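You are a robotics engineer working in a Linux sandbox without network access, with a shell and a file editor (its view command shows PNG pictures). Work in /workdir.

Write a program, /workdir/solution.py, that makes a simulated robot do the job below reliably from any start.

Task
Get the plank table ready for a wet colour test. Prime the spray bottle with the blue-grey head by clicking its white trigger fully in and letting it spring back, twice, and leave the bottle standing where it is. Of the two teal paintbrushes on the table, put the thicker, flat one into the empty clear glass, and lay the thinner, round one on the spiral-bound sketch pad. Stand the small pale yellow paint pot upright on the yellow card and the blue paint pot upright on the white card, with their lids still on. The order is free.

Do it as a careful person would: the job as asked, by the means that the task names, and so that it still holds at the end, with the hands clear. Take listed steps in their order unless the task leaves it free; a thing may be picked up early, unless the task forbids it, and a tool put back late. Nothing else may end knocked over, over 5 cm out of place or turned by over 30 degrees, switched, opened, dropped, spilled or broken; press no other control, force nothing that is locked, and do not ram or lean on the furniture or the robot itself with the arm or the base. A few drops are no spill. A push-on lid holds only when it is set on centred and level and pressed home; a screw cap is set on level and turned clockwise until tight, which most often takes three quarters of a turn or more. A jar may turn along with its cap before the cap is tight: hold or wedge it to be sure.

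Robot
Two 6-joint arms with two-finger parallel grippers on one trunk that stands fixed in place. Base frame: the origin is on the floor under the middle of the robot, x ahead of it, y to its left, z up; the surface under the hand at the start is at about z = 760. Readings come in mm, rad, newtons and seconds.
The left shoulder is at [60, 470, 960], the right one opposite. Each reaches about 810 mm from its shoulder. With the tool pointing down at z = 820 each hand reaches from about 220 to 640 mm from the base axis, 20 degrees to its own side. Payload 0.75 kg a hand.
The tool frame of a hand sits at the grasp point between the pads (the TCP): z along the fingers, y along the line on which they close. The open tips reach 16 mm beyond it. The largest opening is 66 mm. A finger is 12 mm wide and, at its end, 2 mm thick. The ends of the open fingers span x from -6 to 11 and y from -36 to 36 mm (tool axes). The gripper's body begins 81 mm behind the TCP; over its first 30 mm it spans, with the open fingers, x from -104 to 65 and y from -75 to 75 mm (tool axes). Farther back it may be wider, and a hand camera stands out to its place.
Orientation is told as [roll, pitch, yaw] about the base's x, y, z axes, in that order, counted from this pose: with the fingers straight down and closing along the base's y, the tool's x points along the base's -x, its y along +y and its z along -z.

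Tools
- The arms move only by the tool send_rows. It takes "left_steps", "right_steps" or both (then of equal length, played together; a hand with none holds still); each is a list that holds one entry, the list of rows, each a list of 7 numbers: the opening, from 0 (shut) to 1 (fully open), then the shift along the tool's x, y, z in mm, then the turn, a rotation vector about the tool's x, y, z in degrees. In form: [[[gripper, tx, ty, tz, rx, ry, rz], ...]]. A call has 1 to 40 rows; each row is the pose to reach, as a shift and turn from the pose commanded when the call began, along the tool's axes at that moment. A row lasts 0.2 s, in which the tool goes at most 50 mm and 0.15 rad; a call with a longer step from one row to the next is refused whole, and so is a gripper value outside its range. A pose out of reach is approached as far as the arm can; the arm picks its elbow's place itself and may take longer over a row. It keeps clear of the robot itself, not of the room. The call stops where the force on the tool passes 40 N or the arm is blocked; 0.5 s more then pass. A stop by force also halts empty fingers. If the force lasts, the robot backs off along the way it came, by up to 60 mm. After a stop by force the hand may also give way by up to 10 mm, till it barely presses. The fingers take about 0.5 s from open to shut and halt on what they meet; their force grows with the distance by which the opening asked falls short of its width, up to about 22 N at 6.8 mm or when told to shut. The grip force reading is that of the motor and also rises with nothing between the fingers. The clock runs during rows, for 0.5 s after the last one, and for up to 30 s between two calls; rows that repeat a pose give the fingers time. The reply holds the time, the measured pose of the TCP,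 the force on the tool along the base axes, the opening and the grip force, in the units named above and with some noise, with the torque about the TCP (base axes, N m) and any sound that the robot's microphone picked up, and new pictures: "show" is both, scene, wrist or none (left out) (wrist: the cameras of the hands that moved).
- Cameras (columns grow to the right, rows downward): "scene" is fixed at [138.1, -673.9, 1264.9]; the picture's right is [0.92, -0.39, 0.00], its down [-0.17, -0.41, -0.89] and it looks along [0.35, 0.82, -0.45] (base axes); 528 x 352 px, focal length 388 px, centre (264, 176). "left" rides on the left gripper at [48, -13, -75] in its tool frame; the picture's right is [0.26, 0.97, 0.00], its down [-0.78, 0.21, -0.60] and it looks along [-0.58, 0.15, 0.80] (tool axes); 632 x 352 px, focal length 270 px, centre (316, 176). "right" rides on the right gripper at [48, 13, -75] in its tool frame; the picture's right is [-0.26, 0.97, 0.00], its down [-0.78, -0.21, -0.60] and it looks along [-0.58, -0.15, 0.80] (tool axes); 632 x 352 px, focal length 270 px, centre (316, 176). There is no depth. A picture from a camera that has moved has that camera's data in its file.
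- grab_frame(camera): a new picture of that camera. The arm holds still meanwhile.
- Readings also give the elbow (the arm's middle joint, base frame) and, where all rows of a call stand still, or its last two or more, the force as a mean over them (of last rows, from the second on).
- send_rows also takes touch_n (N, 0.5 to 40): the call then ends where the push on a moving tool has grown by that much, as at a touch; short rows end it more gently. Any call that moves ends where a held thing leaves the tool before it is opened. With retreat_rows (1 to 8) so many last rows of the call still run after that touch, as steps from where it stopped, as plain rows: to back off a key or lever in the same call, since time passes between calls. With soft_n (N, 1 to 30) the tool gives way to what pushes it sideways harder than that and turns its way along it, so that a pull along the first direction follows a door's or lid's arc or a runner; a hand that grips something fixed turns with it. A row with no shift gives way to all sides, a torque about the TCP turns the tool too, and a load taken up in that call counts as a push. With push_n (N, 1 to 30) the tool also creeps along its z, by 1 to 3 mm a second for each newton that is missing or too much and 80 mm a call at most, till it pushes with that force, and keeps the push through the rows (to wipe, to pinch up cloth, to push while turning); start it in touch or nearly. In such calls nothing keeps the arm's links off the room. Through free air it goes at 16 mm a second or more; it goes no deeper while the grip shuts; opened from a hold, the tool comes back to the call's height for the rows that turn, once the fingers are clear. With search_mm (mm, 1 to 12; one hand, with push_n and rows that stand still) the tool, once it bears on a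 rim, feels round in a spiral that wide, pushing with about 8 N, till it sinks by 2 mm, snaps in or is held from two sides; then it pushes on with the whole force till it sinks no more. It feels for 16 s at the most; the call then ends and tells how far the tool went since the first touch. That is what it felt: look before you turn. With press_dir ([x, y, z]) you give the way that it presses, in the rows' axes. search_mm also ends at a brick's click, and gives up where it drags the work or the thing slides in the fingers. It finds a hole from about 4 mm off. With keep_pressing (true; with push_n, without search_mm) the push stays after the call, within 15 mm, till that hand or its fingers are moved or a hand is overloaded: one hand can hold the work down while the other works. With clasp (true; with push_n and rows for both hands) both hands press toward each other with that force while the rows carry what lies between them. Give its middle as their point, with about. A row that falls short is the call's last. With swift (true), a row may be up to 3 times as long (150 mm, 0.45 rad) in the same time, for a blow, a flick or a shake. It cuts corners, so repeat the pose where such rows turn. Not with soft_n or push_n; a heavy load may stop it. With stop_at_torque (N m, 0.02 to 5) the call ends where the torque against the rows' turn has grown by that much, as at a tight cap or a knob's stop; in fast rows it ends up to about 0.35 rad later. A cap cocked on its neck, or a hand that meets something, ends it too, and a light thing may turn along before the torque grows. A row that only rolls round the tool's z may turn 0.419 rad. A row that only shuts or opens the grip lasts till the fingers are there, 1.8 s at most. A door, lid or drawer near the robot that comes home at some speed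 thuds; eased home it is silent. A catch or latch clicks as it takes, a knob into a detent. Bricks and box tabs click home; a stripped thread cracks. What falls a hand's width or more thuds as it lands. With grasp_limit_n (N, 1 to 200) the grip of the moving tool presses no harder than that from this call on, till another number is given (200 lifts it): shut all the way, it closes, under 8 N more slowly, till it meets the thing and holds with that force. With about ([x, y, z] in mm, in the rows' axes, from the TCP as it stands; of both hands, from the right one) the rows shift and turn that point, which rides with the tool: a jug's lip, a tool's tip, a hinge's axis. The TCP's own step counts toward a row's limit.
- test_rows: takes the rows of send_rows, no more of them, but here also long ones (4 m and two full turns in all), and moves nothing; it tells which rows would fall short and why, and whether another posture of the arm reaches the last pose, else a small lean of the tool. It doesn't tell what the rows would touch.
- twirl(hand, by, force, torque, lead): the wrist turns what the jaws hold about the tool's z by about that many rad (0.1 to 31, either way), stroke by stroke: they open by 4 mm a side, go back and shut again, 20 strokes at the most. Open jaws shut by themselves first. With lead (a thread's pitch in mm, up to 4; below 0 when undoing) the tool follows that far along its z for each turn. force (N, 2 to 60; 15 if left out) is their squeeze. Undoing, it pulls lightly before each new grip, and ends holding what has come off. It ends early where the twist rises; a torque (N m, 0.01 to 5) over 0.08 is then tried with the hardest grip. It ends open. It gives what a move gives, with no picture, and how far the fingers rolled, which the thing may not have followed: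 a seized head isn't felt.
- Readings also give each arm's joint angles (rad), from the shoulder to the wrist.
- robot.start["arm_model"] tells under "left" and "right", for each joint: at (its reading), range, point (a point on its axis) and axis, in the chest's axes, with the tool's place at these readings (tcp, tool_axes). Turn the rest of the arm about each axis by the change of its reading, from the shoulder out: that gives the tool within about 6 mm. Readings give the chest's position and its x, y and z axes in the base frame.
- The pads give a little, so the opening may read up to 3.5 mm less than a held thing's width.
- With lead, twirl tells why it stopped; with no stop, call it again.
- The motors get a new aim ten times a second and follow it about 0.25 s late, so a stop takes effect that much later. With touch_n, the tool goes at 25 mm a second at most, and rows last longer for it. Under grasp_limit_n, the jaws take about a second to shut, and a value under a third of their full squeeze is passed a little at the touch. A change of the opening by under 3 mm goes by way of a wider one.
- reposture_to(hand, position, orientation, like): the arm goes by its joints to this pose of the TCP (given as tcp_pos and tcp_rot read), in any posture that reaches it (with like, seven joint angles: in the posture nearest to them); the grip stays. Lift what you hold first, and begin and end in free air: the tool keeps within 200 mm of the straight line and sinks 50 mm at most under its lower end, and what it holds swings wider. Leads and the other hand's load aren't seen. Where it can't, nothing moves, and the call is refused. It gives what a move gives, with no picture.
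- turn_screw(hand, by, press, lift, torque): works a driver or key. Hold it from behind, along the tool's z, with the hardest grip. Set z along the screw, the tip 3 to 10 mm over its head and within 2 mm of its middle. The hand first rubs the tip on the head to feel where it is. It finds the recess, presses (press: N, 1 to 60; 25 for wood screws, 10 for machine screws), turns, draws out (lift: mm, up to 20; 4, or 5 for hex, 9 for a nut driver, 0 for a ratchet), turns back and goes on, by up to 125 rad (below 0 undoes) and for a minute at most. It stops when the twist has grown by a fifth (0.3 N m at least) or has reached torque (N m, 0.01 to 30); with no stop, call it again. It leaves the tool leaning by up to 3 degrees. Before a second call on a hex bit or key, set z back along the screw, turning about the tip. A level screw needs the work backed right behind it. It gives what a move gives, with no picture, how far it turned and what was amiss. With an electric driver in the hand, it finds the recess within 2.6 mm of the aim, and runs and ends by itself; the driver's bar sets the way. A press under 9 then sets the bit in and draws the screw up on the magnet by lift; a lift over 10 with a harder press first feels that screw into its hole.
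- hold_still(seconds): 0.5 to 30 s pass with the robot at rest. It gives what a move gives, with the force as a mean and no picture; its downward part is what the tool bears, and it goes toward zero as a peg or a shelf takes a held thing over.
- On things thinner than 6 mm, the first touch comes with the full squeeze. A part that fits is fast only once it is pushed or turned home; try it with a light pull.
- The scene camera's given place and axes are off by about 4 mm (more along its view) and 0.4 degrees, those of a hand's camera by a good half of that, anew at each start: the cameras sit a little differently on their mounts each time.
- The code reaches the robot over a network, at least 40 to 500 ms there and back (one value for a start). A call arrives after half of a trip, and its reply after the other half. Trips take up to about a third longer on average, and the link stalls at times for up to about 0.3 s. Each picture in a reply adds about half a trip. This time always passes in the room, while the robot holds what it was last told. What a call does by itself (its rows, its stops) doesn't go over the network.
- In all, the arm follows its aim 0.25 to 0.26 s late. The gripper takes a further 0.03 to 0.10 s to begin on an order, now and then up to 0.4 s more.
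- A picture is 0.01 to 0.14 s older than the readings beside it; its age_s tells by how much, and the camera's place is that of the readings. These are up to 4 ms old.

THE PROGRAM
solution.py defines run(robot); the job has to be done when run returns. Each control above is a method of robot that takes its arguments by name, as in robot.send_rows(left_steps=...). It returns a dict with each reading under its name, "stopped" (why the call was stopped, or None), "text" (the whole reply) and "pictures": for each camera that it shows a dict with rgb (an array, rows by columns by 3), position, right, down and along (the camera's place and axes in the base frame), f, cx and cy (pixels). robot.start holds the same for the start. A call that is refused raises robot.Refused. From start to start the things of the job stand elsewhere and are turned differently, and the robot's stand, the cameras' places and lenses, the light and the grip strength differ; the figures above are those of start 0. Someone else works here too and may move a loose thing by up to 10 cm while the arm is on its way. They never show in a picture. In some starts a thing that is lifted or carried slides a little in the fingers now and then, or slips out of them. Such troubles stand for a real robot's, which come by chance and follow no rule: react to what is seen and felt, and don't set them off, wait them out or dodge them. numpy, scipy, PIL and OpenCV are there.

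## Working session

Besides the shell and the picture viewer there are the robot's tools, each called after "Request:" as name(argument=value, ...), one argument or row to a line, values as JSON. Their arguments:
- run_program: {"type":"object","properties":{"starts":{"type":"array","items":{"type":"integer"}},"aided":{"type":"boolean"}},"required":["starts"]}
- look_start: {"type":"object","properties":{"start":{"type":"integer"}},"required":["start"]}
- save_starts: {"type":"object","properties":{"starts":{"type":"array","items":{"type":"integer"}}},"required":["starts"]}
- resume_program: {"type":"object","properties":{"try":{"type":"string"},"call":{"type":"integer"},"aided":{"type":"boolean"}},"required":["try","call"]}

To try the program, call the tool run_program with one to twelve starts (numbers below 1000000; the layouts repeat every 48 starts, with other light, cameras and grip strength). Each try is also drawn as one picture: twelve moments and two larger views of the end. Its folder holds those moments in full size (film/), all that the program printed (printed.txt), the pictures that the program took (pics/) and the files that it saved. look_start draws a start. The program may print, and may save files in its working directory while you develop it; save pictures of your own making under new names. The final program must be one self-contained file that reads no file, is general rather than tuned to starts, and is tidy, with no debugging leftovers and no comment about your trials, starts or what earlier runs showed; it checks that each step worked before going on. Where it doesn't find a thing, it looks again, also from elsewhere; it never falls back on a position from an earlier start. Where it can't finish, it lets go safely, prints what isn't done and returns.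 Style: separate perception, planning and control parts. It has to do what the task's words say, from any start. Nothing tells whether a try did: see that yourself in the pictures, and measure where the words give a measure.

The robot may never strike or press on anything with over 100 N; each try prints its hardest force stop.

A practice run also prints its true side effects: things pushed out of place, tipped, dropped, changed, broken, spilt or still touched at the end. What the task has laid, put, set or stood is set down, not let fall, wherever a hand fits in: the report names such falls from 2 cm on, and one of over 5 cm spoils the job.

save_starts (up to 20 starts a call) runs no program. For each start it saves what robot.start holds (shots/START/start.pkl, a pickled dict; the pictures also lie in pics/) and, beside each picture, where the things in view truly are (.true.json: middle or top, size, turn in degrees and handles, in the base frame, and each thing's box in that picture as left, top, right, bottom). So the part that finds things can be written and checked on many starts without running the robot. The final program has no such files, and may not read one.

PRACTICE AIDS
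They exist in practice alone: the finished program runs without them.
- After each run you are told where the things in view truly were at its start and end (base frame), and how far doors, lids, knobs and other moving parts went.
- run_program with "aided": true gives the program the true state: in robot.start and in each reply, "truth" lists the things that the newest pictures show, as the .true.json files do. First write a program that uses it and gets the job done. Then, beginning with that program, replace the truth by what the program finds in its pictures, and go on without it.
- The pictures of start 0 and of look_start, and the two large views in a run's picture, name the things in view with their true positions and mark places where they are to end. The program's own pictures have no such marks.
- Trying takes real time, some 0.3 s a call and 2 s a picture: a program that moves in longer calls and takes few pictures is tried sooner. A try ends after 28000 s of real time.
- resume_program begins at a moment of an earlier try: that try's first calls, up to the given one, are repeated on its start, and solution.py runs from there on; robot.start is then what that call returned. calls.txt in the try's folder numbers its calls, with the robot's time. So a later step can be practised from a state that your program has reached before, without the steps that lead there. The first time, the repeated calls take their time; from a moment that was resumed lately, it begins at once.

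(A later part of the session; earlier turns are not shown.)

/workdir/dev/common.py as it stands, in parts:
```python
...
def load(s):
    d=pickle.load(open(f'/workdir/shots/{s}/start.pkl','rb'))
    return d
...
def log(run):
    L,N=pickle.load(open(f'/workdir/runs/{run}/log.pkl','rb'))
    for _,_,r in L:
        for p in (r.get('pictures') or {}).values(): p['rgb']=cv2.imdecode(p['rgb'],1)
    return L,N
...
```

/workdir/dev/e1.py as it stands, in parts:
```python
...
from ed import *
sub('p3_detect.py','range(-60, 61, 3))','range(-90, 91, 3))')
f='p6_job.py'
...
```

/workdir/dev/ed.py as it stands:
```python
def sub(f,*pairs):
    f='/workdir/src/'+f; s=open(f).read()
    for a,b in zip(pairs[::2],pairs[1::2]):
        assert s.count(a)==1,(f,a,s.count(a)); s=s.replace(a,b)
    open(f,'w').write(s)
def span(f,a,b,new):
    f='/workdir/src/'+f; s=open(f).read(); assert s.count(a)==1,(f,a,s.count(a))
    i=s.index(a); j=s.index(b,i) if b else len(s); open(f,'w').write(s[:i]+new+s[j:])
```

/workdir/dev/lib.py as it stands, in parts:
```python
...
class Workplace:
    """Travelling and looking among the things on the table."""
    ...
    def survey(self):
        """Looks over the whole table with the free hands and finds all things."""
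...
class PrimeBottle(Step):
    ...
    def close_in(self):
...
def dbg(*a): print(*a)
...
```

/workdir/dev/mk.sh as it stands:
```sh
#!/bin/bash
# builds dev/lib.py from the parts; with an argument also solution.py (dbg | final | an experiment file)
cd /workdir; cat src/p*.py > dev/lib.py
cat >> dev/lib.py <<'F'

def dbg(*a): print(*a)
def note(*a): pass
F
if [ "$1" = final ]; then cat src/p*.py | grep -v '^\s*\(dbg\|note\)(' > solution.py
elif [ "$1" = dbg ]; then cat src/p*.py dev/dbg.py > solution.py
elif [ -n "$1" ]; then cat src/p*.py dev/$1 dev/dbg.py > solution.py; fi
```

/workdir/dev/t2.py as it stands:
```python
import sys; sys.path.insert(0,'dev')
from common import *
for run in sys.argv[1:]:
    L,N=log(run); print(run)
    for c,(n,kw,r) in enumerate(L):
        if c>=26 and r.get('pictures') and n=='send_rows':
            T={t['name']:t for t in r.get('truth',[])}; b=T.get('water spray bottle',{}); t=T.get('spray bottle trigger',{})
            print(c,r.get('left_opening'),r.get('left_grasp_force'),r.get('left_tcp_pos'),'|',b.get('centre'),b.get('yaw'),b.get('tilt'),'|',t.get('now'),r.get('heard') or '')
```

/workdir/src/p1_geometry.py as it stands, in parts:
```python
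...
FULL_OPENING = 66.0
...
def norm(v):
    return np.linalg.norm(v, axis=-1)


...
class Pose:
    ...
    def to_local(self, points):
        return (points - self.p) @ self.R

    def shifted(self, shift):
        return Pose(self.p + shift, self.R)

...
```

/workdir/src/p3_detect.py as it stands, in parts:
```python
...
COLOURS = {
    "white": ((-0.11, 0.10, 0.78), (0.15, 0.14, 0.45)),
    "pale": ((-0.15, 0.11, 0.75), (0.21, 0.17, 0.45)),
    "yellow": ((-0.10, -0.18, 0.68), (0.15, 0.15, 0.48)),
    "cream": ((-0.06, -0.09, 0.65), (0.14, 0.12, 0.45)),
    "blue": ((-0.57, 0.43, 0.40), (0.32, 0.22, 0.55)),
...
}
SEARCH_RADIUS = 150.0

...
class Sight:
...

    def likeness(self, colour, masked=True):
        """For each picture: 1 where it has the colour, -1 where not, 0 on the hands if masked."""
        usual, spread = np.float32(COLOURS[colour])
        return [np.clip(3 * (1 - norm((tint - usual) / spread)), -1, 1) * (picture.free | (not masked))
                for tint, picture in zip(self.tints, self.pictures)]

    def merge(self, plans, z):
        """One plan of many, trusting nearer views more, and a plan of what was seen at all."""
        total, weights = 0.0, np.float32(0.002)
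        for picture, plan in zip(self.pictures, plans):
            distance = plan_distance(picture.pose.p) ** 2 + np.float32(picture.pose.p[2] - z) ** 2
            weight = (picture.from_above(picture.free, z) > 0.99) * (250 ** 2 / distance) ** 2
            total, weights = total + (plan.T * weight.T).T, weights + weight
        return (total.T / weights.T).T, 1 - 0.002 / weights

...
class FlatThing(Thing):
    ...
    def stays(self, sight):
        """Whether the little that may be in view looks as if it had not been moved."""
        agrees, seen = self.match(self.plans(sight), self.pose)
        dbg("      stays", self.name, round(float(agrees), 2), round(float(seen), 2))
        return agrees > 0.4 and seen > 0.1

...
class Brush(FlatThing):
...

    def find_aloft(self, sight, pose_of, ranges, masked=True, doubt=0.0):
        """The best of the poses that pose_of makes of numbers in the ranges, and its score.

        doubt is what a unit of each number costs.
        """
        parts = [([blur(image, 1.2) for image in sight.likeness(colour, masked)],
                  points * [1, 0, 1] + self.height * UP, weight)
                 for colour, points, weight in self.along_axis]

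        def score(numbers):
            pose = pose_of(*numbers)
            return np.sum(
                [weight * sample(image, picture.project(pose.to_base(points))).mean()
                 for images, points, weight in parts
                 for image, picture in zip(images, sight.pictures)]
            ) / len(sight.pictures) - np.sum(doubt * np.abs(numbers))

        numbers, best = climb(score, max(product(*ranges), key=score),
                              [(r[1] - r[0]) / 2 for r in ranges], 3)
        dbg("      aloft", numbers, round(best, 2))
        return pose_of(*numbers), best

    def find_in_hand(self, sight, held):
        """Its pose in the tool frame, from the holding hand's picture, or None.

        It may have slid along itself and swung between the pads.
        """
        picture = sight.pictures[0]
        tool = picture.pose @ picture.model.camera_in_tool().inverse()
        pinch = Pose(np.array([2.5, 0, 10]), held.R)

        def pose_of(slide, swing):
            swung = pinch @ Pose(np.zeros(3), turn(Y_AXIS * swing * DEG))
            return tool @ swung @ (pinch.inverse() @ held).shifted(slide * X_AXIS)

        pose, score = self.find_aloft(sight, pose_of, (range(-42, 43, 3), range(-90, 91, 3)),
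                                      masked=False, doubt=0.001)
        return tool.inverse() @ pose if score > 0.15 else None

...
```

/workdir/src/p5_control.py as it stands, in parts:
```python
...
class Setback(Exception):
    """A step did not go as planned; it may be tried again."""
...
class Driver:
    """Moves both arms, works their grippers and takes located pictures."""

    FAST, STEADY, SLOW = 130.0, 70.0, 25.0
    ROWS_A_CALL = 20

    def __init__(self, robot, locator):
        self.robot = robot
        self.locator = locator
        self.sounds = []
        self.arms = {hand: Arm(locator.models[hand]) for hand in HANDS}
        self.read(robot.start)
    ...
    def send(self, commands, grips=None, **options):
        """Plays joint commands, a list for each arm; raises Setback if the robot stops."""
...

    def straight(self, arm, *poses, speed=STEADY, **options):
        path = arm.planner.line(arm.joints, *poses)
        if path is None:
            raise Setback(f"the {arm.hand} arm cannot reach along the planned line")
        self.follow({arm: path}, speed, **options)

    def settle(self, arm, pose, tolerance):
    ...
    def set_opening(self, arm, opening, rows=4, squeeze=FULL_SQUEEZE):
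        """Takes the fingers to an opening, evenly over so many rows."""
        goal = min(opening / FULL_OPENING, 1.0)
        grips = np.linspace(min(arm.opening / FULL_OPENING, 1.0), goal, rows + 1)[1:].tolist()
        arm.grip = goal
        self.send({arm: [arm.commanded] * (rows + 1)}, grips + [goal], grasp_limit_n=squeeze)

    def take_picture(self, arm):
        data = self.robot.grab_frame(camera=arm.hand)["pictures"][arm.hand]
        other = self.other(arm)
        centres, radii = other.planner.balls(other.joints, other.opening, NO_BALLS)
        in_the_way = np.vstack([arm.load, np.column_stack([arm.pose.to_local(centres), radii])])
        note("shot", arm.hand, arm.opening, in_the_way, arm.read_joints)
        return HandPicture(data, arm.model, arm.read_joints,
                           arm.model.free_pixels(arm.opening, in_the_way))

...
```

View /workdir/dev/out/a.png

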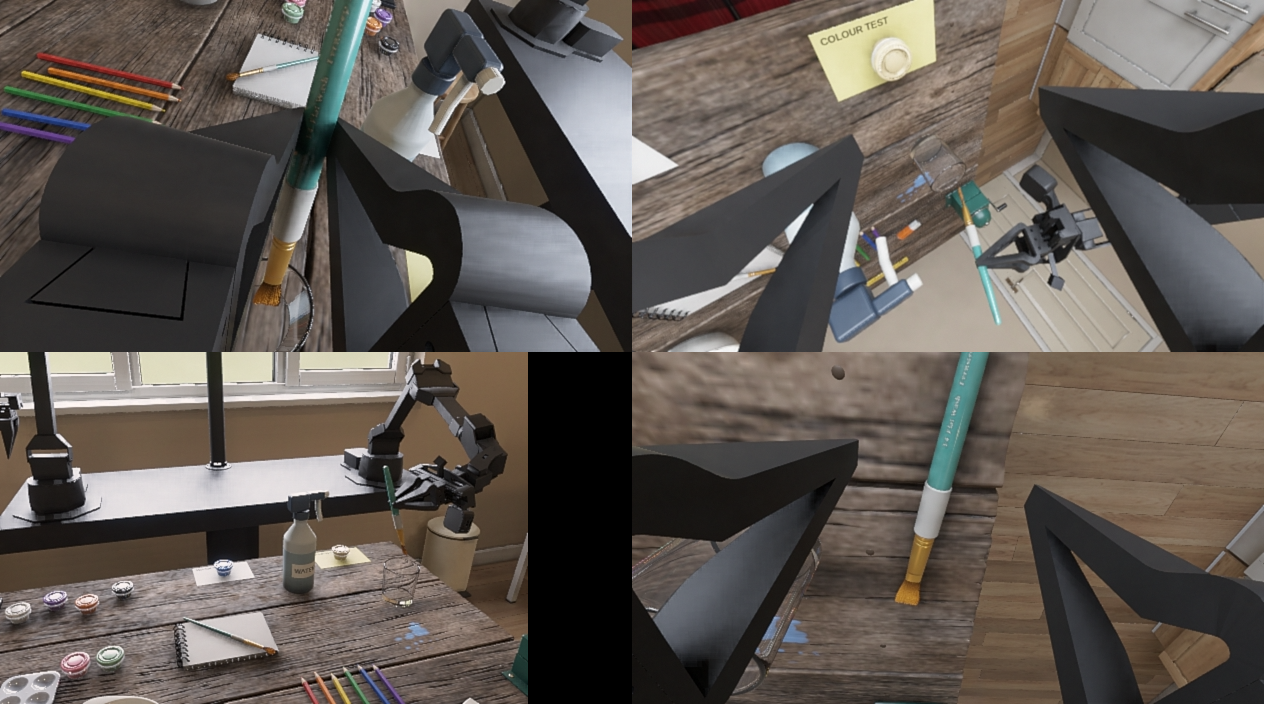

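```bash
cd /workdir; cat src/p2_locate.py
```

```text
# ======================================================================================
# Perception: where the hands truly are
# ======================================================================================

FINGER_TIP = np.array([2.0, 0.0, 16.0])
# The outline of an open finger's dark inner face near its end, in the tool frame.
FINGER_FACE = np.array([[18.4, 29.9, -16.0], [7.9, 33.3, 14.8], [-2.5, 33.4, 15.2],
                        [-11.7, 35.5, -16.0]])
# Outlines of the two fingers in the left hand's picture, open and shut.
FINGER_OUTLINES = np.array([
    [[[227, 95], [227, 121], [112, 352], [-200, 352], [-150, 110], [0, 98], [100, 97]],
     [[322, 118], [322, 142], [322, 352], [80, 352], [135, 170], [175, 148], [205, 150]]],
    [[[407, 139], [394, 159], [422, 352], [800, 352], [760, 250], [600, 220], [560, 212]],
     [[322, 118], [322, 142], [322, 352], [560, 352], [552, 245], [520, 216], [435, 188]]]],
    float)


def blur(image, sigma):
    return cv2.GaussianBlur(np.asarray(image, np.float32), (0, 0), sigma)


def grow(mask, pixels):
    """Widens a mask, or shrinks it for a negative number of pixels."""
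    disc = cv2.getStructuringElement(cv2.MORPH_ELLIPSE, (2 * abs(pixels) + 1,) * 2)
    return (cv2.dilate if pixels > 0 else cv2.erode)(mask.astype(np.uint8), disc) > 0


def sample(image, pixels):
    """The image's values at any array of pixels; zero outside."""
    flat = np.clip(pixels, -1e4, 1e4).reshape(-1, 2).astype(np.float32)
    sheet = np.vstack([flat, np.zeros((-len(flat) % 256, 2), np.float32)]).reshape(-1, 256, 2)
    values = cv2.remap(np.asarray(image, np.float32), sheet, None, cv2.INTER_LINEAR)
    return values.reshape(-1, *image.shape[2:])[:len(flat)].reshape(pixels.shape[:-1]
                                                                    + image.shape[2:])


def climb(score, start, steps, halvings=4):
    """A local maximum of score, by steps along each parameter that get ever finer."""
    best, steps = np.array(start, float), np.array(steps, float)
    best_score = score(best)
    for _ in range(halvings + 1):
        for _ in range(12):
            trials = [best + sign * step for step in np.diag(steps) if step.any()
                      for sign in (1, -1)]
            scores = [score(trial) for trial in trials]
            if max(scores) <= best_score:
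                break
            best, best_score = trials[int(np.argmax(scores))], max(scores)
        steps /= 2
    return best, best_score


class Picture:
    """A camera's picture; pose has the picture's right, down and along as its axes."""

    def __init__(self, data):
        self.rgb = np.asarray(data["rgb"])
        self.focal = data["f"]
        self.centre = np.array([data["cx"], data["cy"]]) - 0.5
        axes = np.column_stack([data["right"], data["down"], data["along"]])
        self.pose = Pose(np.array(data["position"], float), Rotation.from_matrix(axes).as_matrix())
        self.free = np.ones(self.rgb.shape[:2], bool)

    def project(self, points, pose=None):
        local = (pose or self.pose).to_local(points)
        depth = local[..., 2:]
        pixels = self.focal * local[..., :2] / np.maximum(depth, 1.0) + self.centre
        return np.where(depth > 1.0, pixels, -1e4)

    def rays(self, pixels):
        return at_height((pixels - self.centre) / self.focal, 1.0) @ self.pose.R.T

    def on_plane(self, pixels, z):
        rays = self.rays(pixels)
        return self.pose.p + rays * (z - self.pose.p[2]) / np.minimum(rays[..., 2:], -1e-3)

    def sees(self, points):
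        return sample(self.free, self.project(points)) > 0.99

    def from_above(self, image, z=TABLE_Z):
        """The image as a plan of the level plane at height z."""
        local = np.column_stack([self.pose.R[1], self.pose.R[0],
                                 self.pose.to_local(at_height(PLAN_CORNER, z))])
        lens = np.array([[self.focal, 0, self.centre[0]], [0, self.focal, self.centre[1]],
                         [0, 0, 1]])
        plan = cv2.warpPerspective(np.asarray(image, np.float32), lens @ local, PLAN_SHAPE[::-1],
                                   flags=cv2.INTER_LINEAR | cv2.WARP_INVERSE_MAP)
        plan[local[2, 0] * PLAN_COLUMNS + local[2, 1] * PLAN_ROWS + local[2, 2] < 10] = 0
        return plan


# Plans have a pixel a millimetre, with rows along x and columns along y.
PLAN_CORNER = np.array([220.0, -620.0])
PLAN_SHAPE = (700, 1200)
PLAN_ROWS, PLAN_COLUMNS = np.indices(PLAN_SHAPE, np.float32)


def plan_distance(point):
    x, y = point[:2] - PLAN_CORNER
    return cv2.magnitude(PLAN_ROWS - np.float32(x), PLAN_COLUMNS - np.float32(y))


class HandPicture(Picture):
    """A hand camera's picture, with the joint readings it was taken at."""

    def __init__(self, data, model, joints, free):
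        super().__init__(data)
        self.model, self.joints, self.free = model, joints, free
        self.pose = model.camera(joints)
        self.grain = self.grain_pose = self.has_grain = self.wood_colour = None

    def flatten_grain(self, wood):
        """Keeps a plan of the wood's grain, as the present pose has it."""
        height = self.pose.p[2] - TABLE_Z
        shade = np.log(cv2.cvtColor(self.rgb, cv2.COLOR_RGB2GRAY) + np.float32(10))
        shade = self.from_above(blur(shade, np.clip(0.4 * self.focal / height, 0.3, 1.5)))
        known = (self.from_above(wood & self.free) > 0.99) & (
            plan_distance(self.pose.p) < min(450, 2.6 * height))
        known = known.astype(np.float32)
        level = cv2.blur(shade * known, (15, 15)) / (cv2.blur(known, (15, 15)) + 1e-3)
        self.grain = ((blur(shade, 0.9) - level) * known).astype(np.float16)
        self.has_grain = cv2.blur(known, (2 * PATCH + 1,) * 2) > 0.93
        self.grain_pose = self.pose


class HandModel:
    """How a hand and its camera truly lie for given joint readings.

    The parameters are the joints' zero errors, the give of four joints under gravity, and a
    turn of the camera about the finger tips.
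    """

    SPREAD = np.array([1.5, 1.5, 2.0, 3.0, 3.0, 3.0, 0.08, 0.12, 0.5, 0.5, 0.2, 0.2, 0.2]) * DEG
    PLAY = np.array([0.1, 0.08, 0.1, 0.15, 0.15, 0.15]) * DEG

    def __init__(self, hand, start):
        self.hand = hand
        chest = Pose(np.round(start["chest position"]), np.eye(3))
        told = start["arm_model"][hand]
        self.kinematics = Kinematics(told, chest)
        joints = np.array(told["at"])[Kinematics.MOVING_JOINTS] * self.kinematics.signs
        self.lens = Picture(start["pictures"][hand])
        self.told_mount = self.kinematics.forward(joints).inverse() @ self.lens.pose
        self.mount = self.told_mount
        self.parameters = np.zeros(len(self.SPREAD))
        self.last_seen, self.last_play = joints, np.zeros(6)

    def free_pixels(self, opening, balls):
        """The part of the picture that the fingers and balls in the tool frame leave free."""
        share = opening / FULL_OPENING
        hidden = np.zeros(self.lens.free.shape, np.uint8)
        for outline in share * FINGER_OUTLINES[:, 0] + (1 - share) * FINGER_OUTLINES[:, 1]:
            cv2.fillPoly(hidden, [np.int32(outline)], 1)
        hidden = hidden if self.hand == "left" else hidden[:, ::-1].copy()
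        for *centre, radius in balls:
            pixels = self.lens.project(centre + radius * BALL, self.camera_in_tool())
            if np.abs(pixels).max() < 3000:
                cv2.fillConvexPoly(hidden, cv2.convexHull(np.int32(pixels)), 1)
        return ~grow(hidden, 9)

    def true_joints(self, joints):
        give = self.parameters[6:10] * self.kinematics.gravity_load(joints)[1:5]
        return joints + self.parameters[:6] + np.r_[0.0, give, 0.0]

    def reading_error(self, joints):
        """True less read joint angles, with the play seen in the last picture if near."""
        nearness = np.exp(-(norm(joints - self.last_seen) / 0.6) ** 2)
        return self.true_joints(joints) - joints + nearness * self.last_play

    def note_play(self, picture):
        expected, slope, covariance = self.linearised(picture.joints)
        self.last_seen = picture.joints
        self.last_play = self.PLAY ** 2 * (
            slope[:, :6].T @ np.linalg.solve(covariance, picture.pose.minus(expected)))

    def camera_in_tool(self):
        return Pose(FINGER_TIP, turn(self.parameters[10:])) @ self.mount.shifted(-FINGER_TIP)

    def camera(self, joints):
        return self.kinematics.forward(self.true_joints(joints)) @ self.camera_in_tool()

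    def linearised(self, joints):
        """The camera's pose, its slope by the parameters, and its covariance from play."""
        true = self.true_joints(joints)
        tool = self.kinematics.forward(true)
        camera = tool @ self.camera_in_tool()
        by_joints = self.kinematics.jacobian(true, camera.p)
        by_give = by_joints[:, 1:5] * self.kinematics.gravity_load(joints)[1:5]
        by_mount = np.vstack([skew(tool.to_base(FINGER_TIP) - camera.p) @ tool.R, tool.R])
        covariance = (by_joints * self.PLAY ** 2) @ by_joints.T + np.diag(
            [0.2 ** 2] * 3 + [(0.02 * DEG) ** 2] * 3)
        return camera, np.hstack([by_joints, by_give, by_mount]), covariance

    def fit_mount(self, pictures):
        """Shifts the camera on its mount till the open fingers' edges fit the pictures."""
        shade = blur(np.median([picture.rgb[..., 0] for picture in pictures], axis=0), 0.8)
        shares = np.linspace(0.1, 0.9, 14)[:, None, None]
        edge = (1 - shares) * FINGER_FACE[:-1] + shares * FINGER_FACE[1:]
        outward = np.cross(Y_AXIS, unit(np.diff(FINGER_FACE, axis=0)))
        sides = np.array([edge + 0.5 * outward, edge - 0.5 * outward])
        sides = np.stack([sides, sides * [1, -1, 1]], axis=1)
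        axes = np.array([*self.told_mount.R.T[:2], unit(FINGER_TIP - self.told_mount.p)])

        def score(shift):
            outside, inside = sample(
                shade, pictures[0].project(sides, self.told_mount.shifted(shift @ axes)))
            return np.tanh((outside - inside) / 60).mean()

        across = np.arange(-5.6, 5.7, 0.7)
        rough = max(np.array(list(product(across, across, range(-10, 11, 2)))), key=score)
        self.mount = self.told_mount.shifted(climb(score, rough, [0.3, 0.3, 1.0])[0] @ axes)


PATCH = 13


def match_grain(first, second, reach, region):
    """Pixels of two pictures that show the same spots of wood, or None."""
    spots = first.has_grain & second.has_grain & region
    edge = PATCH + reach
    spots[:edge] = spots[-edge:] = spots[:, :edge] = spots[:, -edge:] = False
    spots = np.argwhere(spots[::9, ::9]) * 9
    pairs = []
    for i, j in spots[np.linspace(0, len(spots) - 1, min(len(spots), 110)).astype(int)]:
        patch = first.grain[i - PATCH:i + PATCH + 1, j - PATCH:j + PATCH + 1]
        window = second.grain[i - edge:i + edge + 1, j - edge:j + edge + 1]
        fit = cv2.matchTemplate(np.float32(window), np.float32(patch), cv2.TM_CCOEFF_NORMED)
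        a, b = np.unravel_index(fit.argmax(), fit.shape)
        if fit[a, b] < 0.72 or min(a, b) == 0 or max(a, b) == 2 * reach:
            continue
        w = fit[a - 1:a + 2, b - 1:b + 2].astype(float)
        mixed = (w[0, 2] + w[2, 0] - w[0, 0] - w[2, 2]) / 4
        curvature = np.array([[2 * w[1, 1] - w[0, 1] - w[2, 1], mixed],
                              [mixed, 2 * w[1, 1] - w[1, 0] - w[1, 2]]])
        if np.linalg.eigvalsh(curvature)[0] > 0.008:
            fine = np.linalg.solve(curvature, [w[2, 1] - w[0, 1], w[1, 2] - w[1, 0]]) / 2
            pairs.append([[i, j], [i + a - reach + fine[0], j + b - reach + fine[1]]])
    if len(pairs) < 8:
        return None
    pairs = np.array(pairs) + PLAN_CORNER
    _, agree = cv2.estimateAffine2D(pairs[:, 0].copy(), pairs[:, 1].copy(),
                                    ransacReprojThreshold=0.8 + 0.08 * reach)
    if agree is None or agree.sum() < 8:
        return None
    pairs = at_height(pairs[agree.ravel() > 0], TABLE_Z)
    return (first.project(pairs[:, 0], first.grain_pose),
            second.project(pairs[:, 1], second.grain_pose))


class Locator:
    """Finds the true pose of every hand picture and, with them, each hand's model.

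    Spots of grain that two pictures share must fall on the same spot of the table, and each
    picture must lie near where its hand's model puts it.
    """

    MATCH_NOISE = 0.5

    def __init__(self, start):
        self.models = {hand: HandModel(hand, start) for hand in HANDS}
        self.pictures = []
        self.links = {}
        self.table = np.ones(PLAN_SHAPE, bool)
        self.wood_colour = {}

    def calibrate(self, pictures):
        """Begins with overlapping pictures from high above, taken with open fingers."""
        self.pictures = list(pictures)
        for hand, model in self.models.items():
            own = [picture for picture in pictures if picture.model is model]
            model.fit_mount(own)
            self.wood_colour[hand] = self.usual_colour(own)
        for reach, across in ((24, False), (10, False), (34, True), (6, True)):
            for picture in pictures:
                picture.flatten_grain(self.wood(picture))
            self.links = {}
            for first, second in product(range(len(pictures)), repeat=2):
                same_hand = pictures[first].model is pictures[second].model
                if first < second and (same_hand or across):
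                    self.link(first, second, min(reach, 8) if across and same_hand else reach)
            self.adjust(6, lenience=reach / 4)
        self.outline_table()
        for picture in pictures:
            self.measure_wood(picture)

    def add(self, picture):
        """Locates a further picture by the earlier ones; tells whether any of them matched."""
        index = len(self.pictures)
        self.pictures.append(picture)
        for reach in (12, 4):
            picture.flatten_grain(self.wood(picture))
            shown = (picture.has_grain & self.table)[::6, ::6]
            shared = [np.sum(other.has_grain[::6, ::6] & shown) for other in self.pictures[:-1]]
            linked = 0
            for other in np.argsort(shared)[::-1][:8]:
                if shared[other] > 8 and linked < 4:
                    linked += self.link(other, index, reach)
            before = picture.pose
            self.adjust(3, lenience=reach / 4)
            if norm(picture.pose.minus(before) * [1, 1, 1, 200, 200, 200]) < 1.0:
                break
        picture.model.note_play(picture)
        self.measure_wood(picture)
        return linked > 0

    @staticmethod
    def usual_colour(pictures):
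        middle = at_height(np.mgrid[420:760:6, -260:260:6].reshape(2, -1).T, TABLE_Z)
        return np.median(np.vstack([sample(p.rgb, p.project(middle[p.sees(middle)]))
                                    for p in pictures]), axis=0)

    def wood(self, picture):
        colour = np.log((blur(picture.rgb, 2) + 8) / (self.wood_colour[picture.model.hand] + 8))
        shade = colour.mean(axis=2, keepdims=True)
        return grow((norm(colour - shade) < 0.17) & (shade[..., 0] < 0.62), -2)

    def measure_wood(self, picture):
        """The colour of the nearby wood, by which the picture's other colours are judged."""
        spots = at_height(np.argwhere(self.table[::5, ::5]) * 5 + PLAN_CORNER, TABLE_Z)
        pixels = picture.project(spots[norm(spots - picture.pose.p) < 520])
        pixels = pixels[sample(self.wood(picture) & picture.free, pixels) > 0.99]
        picture.wood_colour = (np.median(sample(picture.rgb, pixels), axis=0) if len(pixels) > 60
                               else self.wood_colour[picture.model.hand])

    def link(self, first, second, reach):
        pixels = match_grain(self.pictures[first], self.pictures[second], reach, self.table)
        if pixels is not None:
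            self.links[first, second] = pixels
        return pixels is not None

    def outline_table(self):
        spots = []
        for (first, second), pixels in self.links.items():
            a, b = (self.pictures[i].on_plane(p, TABLE_Z) for i, p in zip((first, second), pixels))
            spots.append(a[norm(a - b) < 0.6, :2] - PLAN_CORNER)
        spots = np.vstack(spots)
        spots = spots[KDTree(spots).query_ball_point(spots, 30, return_length=True) >= 12]
        table = np.zeros(PLAN_SHAPE, np.uint8)
        cv2.fillConvexPoly(table, cv2.convexHull(np.int32(spots[:, ::-1])), 1)
        self.table = table > 0

    def adjust(self, rounds, lenience):
        """Gauss-Newton over all poses and both models, with outliers weighed down."""
        size = len(HandModel.SPREAD)
        first_model = 6 * len(self.pictures)
        slots = {hand: first_model + size * k + np.arange(size) for k, hand in enumerate(HANDS)}
        for tolerance in np.geomspace(max(lenience, 0.5), 0.5, rounds):
            normal = np.zeros((first_model + 2 * size,) * 2)
            gradient = np.zeros(len(normal))

            def include(slot, slope, weighted_slope, residual):
                normal[np.ix_(slot, slot)] += weighted_slope.T @ slope
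                gradient[slot] += weighted_slope.T @ residual

            for hand, model in self.models.items():
                include(slots[hand], np.eye(size), np.diag(model.SPREAD ** -2), model.parameters)
            for i, picture in enumerate(self.pictures):
                expected, by_model, covariance = picture.model.linearised(picture.joints)
                slope = np.hstack([np.eye(6), -by_model])
                include(np.r_[6 * i:6 * i + 6, slots[picture.model.hand]], slope,
                        np.linalg.solve(covariance, slope), picture.pose.minus(expected))
            for (i, j), pixels in self.links.items():
                pair = self.pictures[i], self.pictures[j]
                a, b = (picture.on_plane(p, TABLE_Z) for picture, p in zip(pair, pixels))
                slope = np.hstack([self.spot_slope(pair[0], (a + b) / 2),
                                   -self.spot_slope(pair[1], (a + b) / 2)])
                weight = self.MATCH_NOISE ** -2 / (1 + (norm(a - b) / tolerance) ** 2)
                include(np.r_[6 * i:6 * i + 6, 6 * j:6 * j + 6], slope,
                        slope * np.repeat(weight, 2)[:, None], (a - b)[:, :2].ravel())
            step = -np.linalg.solve(normal, gradient)
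            for i, picture in enumerate(self.pictures):
                picture.pose = picture.pose.plus(step[6 * i:6 * i + 6])
            for hand, model in self.models.items():
                model.parameters = model.parameters + step[slots[hand]]

    @staticmethod
    def spot_slope(picture, spots):
        """How the spots seen on the table move as the picture's pose changes."""
        rays = spots - picture.pose.p
        onto_table = np.eye(3)[:2] - (rays[:, :2] / rays[:, 2:])[:, :, None] * UP
        return np.concatenate([onto_table, -onto_table @ skew(rays)], axis=2).reshape(-1, 6)
```

```bash
cd /workdir; python3 - <<'E'
import sys; sys.path.insert(0,'dev')
from common import *
im=cv2.imread('runs/012_start12/pics/152_left.png')[...,::-1].astype(float)
wood=np.median(im[20:50,60:230].reshape(-1,3),axis=0); print('wood',wood, np.median(im[300:350,245:270].reshape(-1,3),axis=0))
np.set_printoptions(precision=2)
def tint(p):
    r,g,b=np.log((p+4)/(wood+4)); return np.array([r-g,b-g,(r+g+b)/3])
for n,(x,y) in dict(t0=(345,20),t1=(335,60),t2=(322,110),t3=(312,150),t4=(306,175),w=(298,200),w2=(292,225),g=(282,250),g2=(276,275),b=(268,295)).items():
    print(n,im[y-1:y+2,x-1:x+2].mean((0,1)),tint(im[y-1:y+2,x-1:x+2].mean((0,1))))
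print(json.load(open('runs/012_start12/pics/152_left.json')))
E
grep -n "aloft" runs/01[12]_start*/dbg.txt | grep -v start12 | cut -c1-120
```

```text
wood [94. 81. 72.] [111.  99.  91.]
t0 [68.44 93.11 82.56] [-0.44 -0.   -0.01]
t1 [54.44 94.78 87.89] [-0.67  0.04 -0.06]
t2 [46.11 86.   82.44] [-0.73  0.07 -0.16]
t3 [18.78 29.11 27.11] [-0.52  0.05 -1.1 ]
t4 [36.56 57.33 56.  ] [-0.56  0.09 -0.48]
w [119.   118.22 115.33] [-0.14  0.09  0.35]
w2 [135.11 133.11 132.11] [-0.13  0.1   0.47]
g [117.78  83.89  37.44] [ 0.18 -0.64 -0.12]
g2 [126.11  89.33  43.67] [ 0.19 -0.56 -0.03]
b [98.78 59.44 20.44] [ 0.34 -0.84 -0.46]
{'position': [585.7, 234.7, 1030.1], 'right': [-0.9859, -0.055, 0.1584], 'down': [-0.1317, 0.8388, -0.5283], 'along': [-0.1038, -0.5416, -0.8342], 'f': 269.5, 'cx': 316.0, 'cy': 176.0, 'age_s': 0.07}
runs/012_start10/dbg.txt:267:[148]       aloft [2.4 0.8] 0.39
runs/012_start10/dbg.txt:281:[160]       aloft [303.4  37.2  28.2] 0.53
runs/012_start10/dbg.txt:329:[181]       aloft [302.5  34.   24.2] 0.61
runs/012_start11/dbg.txt:223:[136]       aloft [ 0.6 -0.9] 0.25
runs/012_start11/dbg.txt:240:[152]       aloft [15. 32. 26.] 0.5
runs/012_start11/dbg.txt:287:[174]       aloft [11.2 37.  28.6] 0.54
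runs/012_start6/dbg.txt:223:[135]       aloft [-0.2 -0.9] 0.4
runs/012_start6/dbg.txt:238:[150]       aloft [279.7  34.   24.7] 0.56
runs/012_start6/dbg.txt:287:[173]       aloft [283.8  34.8  27.3] 0.52
runs/012_start7/dbg.txt:206:[133]       aloft [3.9 0.4] 0.35
runs/012_start7/dbg.txt:220:[149]       aloft [295.6  30.5  20.8] 0.55
runs/012_start7/dbg.txt:268:[170]       aloft [295.3  35.8  27.8] 0.44
runs/012_start9/dbg.txt:201:[127]       aloft [ 1.1 -0.4] 0.32
runs/012_start9/dbg.txt:215:[140]       aloft [264.7  33.2  24.7] 0.53
runs/012_start9/dbg.txt:262:[160]       aloft [265.   33.   25.6] 0.54
```

```bash
cd /workdir; python3 - <<'E'
import sys; sys.path.insert(0,'dev')
from ed import *
span('p3_detect.py','    def likeness(self, colour, masked=True):','    def merge(','''    def likeness(self, colour, in_hand=False):
        """For each picture: 1 where it has the colour, -1 where not, 0 on the hands.

        A thing in the hand is also looked for between the fingers, and in their shadow.
        """
        usual, spread = np.float32(COLOURS[colour])
        images = []
        for tint, picture in zip(self.tints, self.pictures):
            off = tint - usual
            if in_hand:
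                off[..., 2] += np.clip(-off[..., 2], 0, HAND_SHADOW)
            images.append(np.clip(3 * (1 - norm(off / spread)), -1, 1) * (picture.free | in_hand))
        return images

''')
sub('p3_detect.py','SEARCH_RADIUS = 150.0','HAND_SHADOW = 0.55\nSEARCH_RADIUS = 150.0',
 'ranges, masked=True, doubt=0.0','ranges, in_hand=False, doubt=0.0','sight.likeness(colour, masked)','sight.likeness(colour, in_hand)','masked=False, doubt','in_hand=True, doubt')
sub('p5_control.py','''    def take_picture(self, arm):''','''    def stroke(self, arm, pose, opening, squeeze, rest):
        """Takes the fingers to an opening while the tool creeps to a pose close by."""
        commands = arm.commands(self.line(arm, pose), self.CREEP)
        arm.grip = opening / FULL_OPENING
        grips = np.linspace(min(arm.opening / FULL_OPENING, 1.0), arm.grip, len(commands)).tolist()
        self.send({arm: commands + commands[-1:] * rest}, grips + [arm.grip] * rest,
                  grasp_limit_n=squeeze)

    def take_picture(self, arm):''',
'FAST, STEADY, SLOW = 130.0, 70.0, 25.0','FAST, STEADY, SLOW, CREEP = 130.0, 70.0, 25.0, 5.5',
'''    def straight(self, arm, *poses, speed=STEADY, **options):
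        path = arm.planner.line(arm.joints, *poses)
        if path is None:
            raise Setback(f"the {arm.hand} arm cannot reach along the planned line")
        self.follow({arm: path}, speed, **options)
''','''    @staticmethod
    def line(arm, *poses):
        path = arm.planner.line(arm.joints, *poses)
        if path is None:
            raise Setback(f"the {arm.hand} arm cannot reach along the planned line")
        return path

    def straight(self, arm, *poses, speed=STEADY, **options):
        self.follow({arm: self.line(arm, *poses)}, speed, **options)
''')
E
cat > dev/x_press.py <<'E'

def run(robot):
    global _SHOW
    place = Workplace(robot)
    place.survey()
    step = PrimeBottle("prime", place)
    driver = place.driver
    arm = step.close_in()
    _SHOW = 'wrist'
    b = place.scene.bottle
    for k, (limit, follow) in enumerate([(19, 1), (19, 1), (19, 1), (19, 0), (19, 0), (200, 1), (200, 1)]):
        pose = arm.pose
        driver.set_opening(arm, 61, 1)
        driver.stroke(arm, pose.shifted(-5.5 * follow * b.pose.R[:, 0]) if follow else pose, 41, limit, 2)
        dbg("  pressed", limit, follow, arm.opening, driver.reply[arm.hand + "_grasp_force"], pose.to_local(arm.pose.p))
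        driver.stroke(arm, pose, 66, limit, 2)
        dbg("  released", arm.opening, pose.to_local(arm.pose.p))
        place.stays(arm, b, 7, True)
E
dev/mk.sh x_press.py
```

```text
(no output)
```

Request:
run_program(
  starts=[10,0,9],
  aided=true,
)

```text
start 10: the program ran to its end; ended at 157 s after 59 calls; force stops 0; side effects: mister was pushed out of place; mister trigger is still touched; picture: runs/013_start10/film.png
truly, at the start (base frame, mm): spray bottle trigger middle [535.0, 128.0, 928.0], turned to -0.0 degrees (shut 0.0, open 20.0); flat paintbrush middle [502.0, 345.0, 767.0], turned -56.0 degrees; mixing glass middle [712.0, 228.0, 797.0], turned -134.0 degrees; round paintbrush middle [503.0, -180.0, 764.0], turned 143.0 degrees; sketch pad middle [609.0, -132.0, 769.0], turned -180.0 degrees; paint pot middle [500.0, 250.0, 770.0], turned 90.0 degrees; painting card middle [424.0, 299.0, 760.0], turned 85.0 degrees; paint pot middle [520.0, -40.0, 770.0], turned 90.0 degrees; painting card middle [428.0, -32.0, 760.0], turned 75.0 degrees; water spray bottle middle [535.0, 101.0, 864.0], turned 90.0 degrees; paint pot lid middle [500.0, 250.0, 781.0], turned 90.0 degrees; paint pot lid middle [520.0, -40.0, 781.0], turned 90.0 degrees; paint pot lid middle [470.0, -265.0, 781.0], turned -69.0 degrees; paint pot middle [470.0, -265.0, 770.0], turned -69.0 degrees; paint pot lid middle [505.0, -330.0, 781.0], turned -136.0 degrees; paint pot middle [505.0, -330.0, 770.0], turned -136.0 degrees
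truly, at the end (base frame, mm): spray bottle trigger middle [470.0, 111.0, 933.0], turned to -0.0 degrees (shut 0.0, open 20.0); flat paintbrush middle [502.0, 345.0, 767.0], turned -56.0 degrees; mixing glass middle [712.0, 228.0, 797.0], turned -134.0 degrees; round paintbrush middle [503.0, -180.0, 764.0], turned 143.0 degrees; sketch pad middle [609.0, -132.0, 769.0], turned -180.0 degrees; paint pot middle [500.0, 250.0, 770.0], turned 90.0 degrees; painting card middle [424.0, 299.0, 760.0], turned 85.0 degrees; paint pot middle [520.0, -40.0, 770.0], turned 90.0 degrees; painting card middle [428.0, -32.0, 760.0], turned 75.0 degrees; water spray bottle middle [492.0, 112.0, 867.0], turned 177.0 degrees; paint pot lid middle [520.0, -40.0, 781.0], turned 90.0 degrees; paint pot lid middle [500.0, 250.0, 781.0], turned 90.0 degrees; top page middle [610.0, -130.0, 772.0], turned to -0.0 degrees (shut 0.0, open 182.0); ink pad middle [465.0, -545.0, 766.0], turned 94.0 degrees; paint pot lid middle [500.0, -450.0, 781.0], turned 90.0 degrees; paint pot lid middle [475.0, -390.0, 781.0], turned 157.0 degrees
truly, parts that move: spray bottle trigger turns from 0 (shut) to 20 (open) degrees: -0 at the start, -0 to 20 on the way, -0 at the end; top page turns from 0 (shut) to 182 (open) degrees: -0 at the start, -0 to -0 on the way, -0 at the end
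cpu 40.9

start 0: the program ran to its end; ended at 155 s after 62 calls; force stops 0; side effects: mister was pushed out of place; mister is still touched; picture: runs/013_start0/film.png
truly, at the start (base frame, mm): spray bottle trigger middle [485.0, 78.0, 928.0], turned to -0.0 degrees (shut 0.0, open 20.0); flat paintbrush middle [375.0, 290.0, 767.0], turned -90.0 degrees; mixing glass middle [572.0, 73.0, 797.0], turned 6.0 degrees; round paintbrush middle [395.0, -220.0, 764.0], turned -21.0 degrees; sketch pad middle [657.0, -101.0, 769.0], turned -173.0 degrees; paint pot middle [450.0, 200.0, 770.0], turned 90.0 degrees; painting card middle [373.0, 102.0, 760.0], turned 96.0 degrees; paint pot middle [470.0, -90.0, 770.0], turned 90.0 degrees; painting card middle [379.0, -89.0, 760.0], turned -100.0 degrees; paint pot lid middle [470.0, -90.0, 781.0], turned 90.0 degrees; water spray bottle middle [485.0, 51.0, 864.0], turned 90.0 degrees; paint pot lid middle [420.0, -315.0, 781.0], turned -69.0 degrees; paint pot middle [420.0, -315.0, 770.0], turned -69.0 degrees; paint pot lid middle [455.0, -380.0, 781.0], turned -136.0 degrees; paint pot middle [455.0, -380.0, 770.0], turned -136.0 degrees; paint pot lid middle [425.0, -440.0, 781.0], turned 157.0 degrees
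truly, at the end (base frame, mm): spray bottle trigger middle [455.0, 72.0, 932.0], turned to -0.0 degrees (shut 0.0, open 20.0); flat paintbrush middle [375.0, 290.0, 767.0], turned -90.0 degrees; mixing glass middle [572.0, 73.0, 797.0], turned 6.0 degrees; round paintbrush middle [395.0, -220.0, 764.0], turned -21.0 degrees; sketch pad middle [657.0, -101.0, 769.0], turned -173.0 degrees; paint pot middle [450.0, 200.0, 770.0], turned 90.0 degrees; painting card middle [373.0, 102.0, 760.0], turned 96.0 degrees; paint pot middle [470.0, -90.0, 770.0], turned 90.0 degrees; painting card middle [379.0, -89.0, 760.0], turned -100.0 degrees; water spray bottle middle [466.0, 52.0, 867.0], turned 125.0 degrees; paint pot lid middle [470.0, -90.0, 781.0], turned 90.0 degrees; paint pot lid middle [450.0, 200.0, 781.0], turned 90.0 degrees; top page middle [658.0, -98.0, 772.0], turned to -0.0 degrees (shut 0.0, open 182.0); paint pot lid middle [450.0, -500.0, 781.0], turned 90.0 degrees; paint pot lid middle [425.0, -440.0, 781.0], turned 157.0 degrees; ink pad middle [415.0, -595.0, 766.0], turned 94.0 degrees
truly, parts that move: spray bottle trigger turns from 0 (shut) to 20 (open) degrees: -0 at the start, -0 to 20 on the way, -0 at the end; top page turns from 0 (shut) to 182 (open) degrees: -0 at the start, -0 to -0 on the way, -0 at the end
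cpu 45.3

start 9: the program ran to its end; ended at 171 s after 63 calls; force stops 0; side effects: none; picture: runs/013_start9/film.png
truly, at the start (base frame, mm): spray bottle trigger middle [485.0, 78.0, 928.0], turned to -0.0 degrees (shut 0.0, open 20.0); flat paintbrush middle [435.0, 284.0, 767.0], turned -20.0 degrees; mixing glass middle [585.0, 281.0, 797.0], turned 157.0 degrees; round paintbrush middle [358.0, -283.0, 764.0], turned 82.0 degrees; sketch pad middle [559.0, -182.0, 769.0], turned -180.0 degrees; paint pot middle [450.0, 200.0, 770.0], turned 90.0 degrees; painting card middle [390.0, 180.0, 760.0], turned 90.0 degrees; paint pot middle [470.0, -90.0, 770.0], turned 90.0 degrees; painting card middle [393.0, -15.0, 760.0], turned -95.0 degrees; paint pot lid middle [450.0, 200.0, 781.0], turned 90.0 degrees; paint pot lid middle [470.0, -90.0, 781.0], turned 90.0 degrees; water spray bottle middle [485.0, 51.0, 864.0], turned 90.0 degrees; paint pot lid middle [420.0, -315.0, 781.0], turned -69.0 degrees; paint pot middle [420.0, -315.0, 770.0], turned -69.0 degrees; top page middle [560.0, -180.0, 772.0], turned to -0.0 degrees (shut 0.0, open 182.0); paint pot lid middle [455.0, -380.0, 781.0], turned -136.0 degrees
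truly, at the end (base frame, mm): spray bottle trigger middle [474.0, 76.0, 928.0], turned to -0.0 degrees (shut 0.0, open 20.0); flat paintbrush middle [435.0, 284.0, 767.0], turned -20.0 degrees; mixing glass middle [585.0, 281.0, 797.0], turned 157.0 degrees; round paintbrush middle [358.0, -283.0, 764.0], turned 82.0 degrees; sketch pad middle [559.0, -182.0, 769.0], turned -180.0 degrees; paint pot middle [450.0, 200.0, 770.0], turned 90.0 degrees; painting card middle [390.0, 180.0, 760.0], turned 90.0 degrees; paint pot middle [470.0, -90.0, 770.0], turned 90.0 degrees; painting card middle [393.0, -15.0, 760.0], turned -95.0 degrees; water spray bottle middle [483.0, 51.0, 864.0], turned 110.0 degrees; paint pot lid middle [470.0, -90.0, 781.0], turned 90.0 degrees; paint pot lid middle [450.0, 200.0, 781.0], turned 90.0 degrees; top page middle [560.0, -180.0, 772.0], turned to -0.0 degrees (shut 0.0, open 182.0); coloured pencil middle [811.0, 49.0, 764.0], turned -178.0 degrees; coloured pencil middle [810.0, -25.0, 764.0], turned -179.0 degrees; coloured pencil middle [819.0, 21.0, 764.0], turned 180.0 degrees
truly, parts that move: spray bottle trigger turns from 0 (shut) to 20 (open) degrees: -0 at the start, -0 to 20 on the way, -0 at the end; top page turns from 0 (shut) to 182 (open) degrees: -0 at the start, -0 to -0 on the way, -0 at the end
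cpu 46.5
```

```bash
cd /workdir; python3 dev/t2.py 013_start10 013_start0 013_start9 | cut -c1-140; grep "pressed\|released\|found spray" runs/013_start10/dbg.txt | cut -c1-130
```

```text
013_start10
32 61.0 0.9 [532.0, 101.5, 921.9] | [535.0, 101.0, 864.0] 90.0 0 | -0.0 
33 49.3 18.0 [531.9, 94.8, 921.1] | [534.0, 101.0, 865.0] 91.0 1 | 20.0 click
34 64.7 0.6 [531.9, 100.4, 922.5] | [531.0, 97.0, 864.0] 96.0 0 | -0.0 click
36 60.8 0.3 [531.9, 101.1, 923.0] | [531.0, 99.0, 864.0] 96.0 1 | -0.0 
37 48.9 17.2 [532.6, 95.4, 920.9] | [529.0, 100.0, 864.0] 98.0 0 | 18.2 click
38 64.9 0.1 [532.6, 100.3, 921.5] | [524.0, 107.0, 868.0] 105.0 6 | -0.0 
40 61.0 0.0 [532.5, 101.1, 923.0] | [524.0, 106.0, 868.0] 105.0 7 | -0.0 
41 43.2 13.2 [531.9, 93.7, 922.0] | [517.0, 105.0, 868.0] 116.0 7 | 16.0 click
42 63.5 0.1 [532.6, 99.7, 921.7] | [494.0, 110.0, 868.0] 176.0 6 | -0.0 
44 63.5 0.1 [532.5, 100.1, 922.1] | [494.0, 111.0, 868.0] 176.0 6 | -0.0 
45 40.9 0.1 [533.1, 100.1, 922.8] | [494.0, 111.0, 868.0] 176.0 6 | -0.0 
46 65.8 0.0 [533.1, 99.8, 922.8] | [494.0, 111.0, 868.0] 176.0 6 | -0.0 
48 61.0 0.0 [532.9, 99.7, 922.8] | [494.0, 111.0, 868.0] 176.0 6 | -0.0 
49 41.0 0.1 [533.3, 99.4, 922.5] | [494.0, 111.0, 868.0] 176.0 6 | -0.0 
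50 66.2 0.0 [533.0, 100.7, 922.6] | [494.0, 111.0, 868.0] 176.0 6 | -0.0 
52 60.8 0.0 [533.0, 100.7, 922.7] | [494.0, 111.0, 868.0] 176.0 6 | -0.0 
53 40.7 0.1 [532.3, 94.1, 922.5] | [494.0, 108.0, 868.0] 177.0 7 | -0.0 
54 64.5 0.1 [532.4, 100.6, 922.7] | [494.0, 112.0, 867.0] 176.0 6 | -0.0 
56 61.2 0.0 [532.6, 101.1, 923.1] | [493.0, 112.0, 867.0] 176.0 5 | -0.0 
57 41.2 0.5 [531.4, 95.4, 923.2] | [493.0, 109.0, 867.0] 177.0 6 | -0.0 
58 66.0 0.1 [531.6, 99.4, 923.6] | [492.0, 112.0, 867.0] 177.0 5 | -0.0 
013_start0
35 61.3 0.8 [481.3, 65.6, 909.0] | [485.0, 50.0, 864.0] 90.0 0 | -0.0 
36 49.4 15.6 [480.2, 61.2, 908.4] | [483.0, 52.0, 864.0] 91.0 0 | 20.0 click
37 65.5 0.0 [480.8, 64.4, 910.8] | [482.0, 47.0, 864.0] 92.0 0 | -0.0 
39 61.1 0.2 [480.6, 64.5, 911.3] | [482.0, 49.0, 864.0] 92.0 1 | -0.0 
40 51.5 15.8 [481.5, 60.1, 910.7] | [482.0, 50.0, 864.0] 94.0 0 | 15.9 click
41 65.9 0.1 [481.1, 62.1, 912.2] | [482.0, 46.0, 864.0] 94.0 0 | -0.0 
43 61.1 0.2 [481.1, 62.2, 912.8] | [482.0, 47.0, 864.0] 94.0 1 | -0.0 
44 51.9 15.9 [481.2, 56.2, 911.7] | [481.0, 47.0, 865.0] 95.0 1 | 15.0 click
45 66.0 0.1 [481.1, 60.5, 915.3] | [480.0, 43.0, 864.0] 95.0 0 | -0.0 
47 60.9 0.2 [481.2, 60.9, 916.2] | [480.0, 45.0, 864.0] 95.0 1 | -0.0 
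48 53.4 14.9 [481.2, 61.4, 915.2] | [478.0, 51.0, 865.0] 99.0 2 | 7.9 
49 66.1 0.0 [482.6, 61.6, 916.6] | [476.0, 48.0, 864.0] 105.0 0 | -0.0 
51 60.9 0.1 [482.0, 60.5, 916.7] | [476.0, 48.0, 864.0] 105.0 0 | -0.0 
52 49.5 16.7 [482.4, 60.7, 916.6] | [472.0, 52.0, 866.0] 115.0 3 | 6.4 
53 66.0 0.5 [482.4, 61.3, 918.1] | [469.0, 49.0, 865.0] 118.0 1 | -0.0 
55 61.0 0.2 [482.6, 61.7, 918.1] | [469.0, 50.0, 865.0] 118.0 1 | -0.0 
56 48.0 20.0 [484.7, 55.1, 916.7] | [471.0, 45.0, 865.0] 122.0 2 | 3.3 
57 65.0 0.3 [482.5, 60.1, 918.4] | [467.0, 50.0, 866.0] 120.0 2 | -0.0 
59 61.7 0.9 [482.3, 60.9, 918.6] | [468.0, 51.0, 865.0] 120.0 2 | -0.0 
60 46.9 20.2 [484.8, 54.6, 918.2] | [470.0, 45.0, 866.0] 126.0 4 | 2.9 
61 65.1 0.4 [483.2, 60.3, 919.6] | [466.0, 52.0, 867.0] 125.0 4 | -0.0 
013_start9
34 66.1 0.1 [339.3, 518.9, 1052.8] | [485.0, 52.0, 864.0] 90.0 0 | -0.0 
35 66.1 0.0 [339.2, 518.9, 1053.0] | [483.0, 51.0, 865.0] 91.0 1 | 20.0 click
36 66.1 0.0 [339.2, 518.9, 1053.1] | [483.0, 51.0, 865.0] 91.0 1 | 20.0 
37 66.1 0.1 [339.1, 518.9, 1053.3] | [483.0, 48.0, 864.0] 93.0 0 | -0.0 click
39 66.1 0.1 [339.2, 519.0, 1053.2] | [483.0, 50.0, 864.0] 93.0 1 | -0.0 
40 66.1 0.1 [339.1, 519.0, 1053.3] | [482.0, 51.0, 864.0] 95.0 0 | 20.0 click
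41 66.1 0.1 [339.1, 519.0, 1053.5] | [483.0, 47.0, 864.0] 95.0 0 | -0.0 
43 66.1 0.1 [339.0, 519.0, 1053.5] | [483.0, 49.0, 864.0] 95.0 1 | -0.0 
44 66.1 0.1 [338.9, 519.0, 1053.5] | [482.0, 50.0, 864.0] 97.0 1 | 20.0 click
45 66.1 0.0 [338.9, 519.0, 1053.5] | [482.0, 50.0, 864.0] 97.0 1 | 20.0 
46 66.1 0.1 [338.8, 519.0, 1053.5] | [485.0, 47.0, 864.0] 95.0 0 | -0.0 click
48 66.1 0.2 [338.7, 519.0, 1053.5] | [485.0, 48.0, 864.0] 95.0 1 | -0.0 
49 66.1 0.1 [338.7, 519.0, 1053.5] | [483.0, 53.0, 864.0] 97.0 0 | 19.2 click
50 66.1 0.0 [338.8, 518.9, 1053.6] | [485.0, 49.0, 864.0] 94.0 0 | -0.0 
52 66.1 0.1 [338.8, 518.9, 1053.6] | [485.0, 51.0, 864.0] 93.0 0 | -0.0 
53 66.1 0.0 [338.8, 518.9, 1053.7] | [484.0, 56.0, 864.0] 95.0 0 | 16.4 click
54 66.1 0.1 [338.8, 518.9, 1053.7] | [484.0, 54.0, 864.0] 95.0 0 | -0.0 
56 66.1 0.0 [338.7, 518.9, 1053.7] | [483.0, 52.0, 864.0] 96.0 0 | -0.0 
57 66.1 0.3 [338.7, 518.9, 1053.8] | [483.0, 53.0, 865.0] 99.0 2 | 20.0 click
58 66.1 0.0 [338.7, 518.9, 1053.9] | [484.0, 50.0, 864.0] 100.0 0 | -0.0 
60 66.1 0.0 [338.6, 518.9, 1053.9] | [484.0, 52.0, 864.0] 100.0 1 | -0.0 
61 66.1 0.1 [338.6, 518.9, 1054.0] | [483.0, 51.0, 865.0] 105.0 1 | 20.0 click
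62 66.1 0.0 [338.6, 518.9, 1054.0] | [483.0, 51.0, 864.0] 110.0 0 | -0.0 
[23]   found spray bottle (array([537.6,  86.8, 760. ]), 91, 'moved', array([-0.6,  0.8,  0. ]))
[27]   found spray bottle (array([538.1,  87.4, 760. ]), 90, 'moved', array([0.5, 0.6, 0. ]))
[29]   found spray bottle (array([538. ,  87.5, 760. ]), 90, 'moved', array([-0.1,  0.1,  0. ]))
[33]   pressed 19 1 49.3 18.0 [0.2 6.6 0.3]
[34]   released 64.7 [0.8 0.8 0.2]
[35]   found spray bottle (array([535. ,  84.4, 760. ]), 96, 'moved', array([-3. , -3.1,  0. ]))
[37]   pressed 19 1 48.9 17.2 [-0.8  5.2  0.8]
[38]   released 64.9 [-0.9  0.2  0.8]
[39]   found spray bottle (array([533. ,  87.1, 760. ]), 86, 'moved', array([-2. ,  2.8,  0. ]))
[41]   pressed 19 1 43.2 13.2 [ 1.3  6.5 -0.9]
[42]   released 63.5 [ 0.3  0.6 -0. ]
[43]   found spray bottle None
[45]   pressed 19 0 40.9 0.1 [ 1.1 -0.5  0.4]
[46]   released 65.8 [ 1.1 -0.3  0.4]
[47]   found spray bottle None
[49]   pressed 19 0 41.0 0.1 [-0.2  0.4  0.2]
[50]   released 66.2 [-0.3 -0.9 -0. ]
[51]   found spray bottle None
[53]   pressed 200 1 40.7 0.1 [ 0.7  6.6 -0.9]
[54]   released 64.5 [ 0.   0.1 -0.6]
[55]   found spray bottle None
[57]   pressed 200 1 41.2 0.5 [ 1.   5.1 -1.2]
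[58]   released 66.0 [ 0.9  1.1 -1. ]
[59]   found spray bottle None
```

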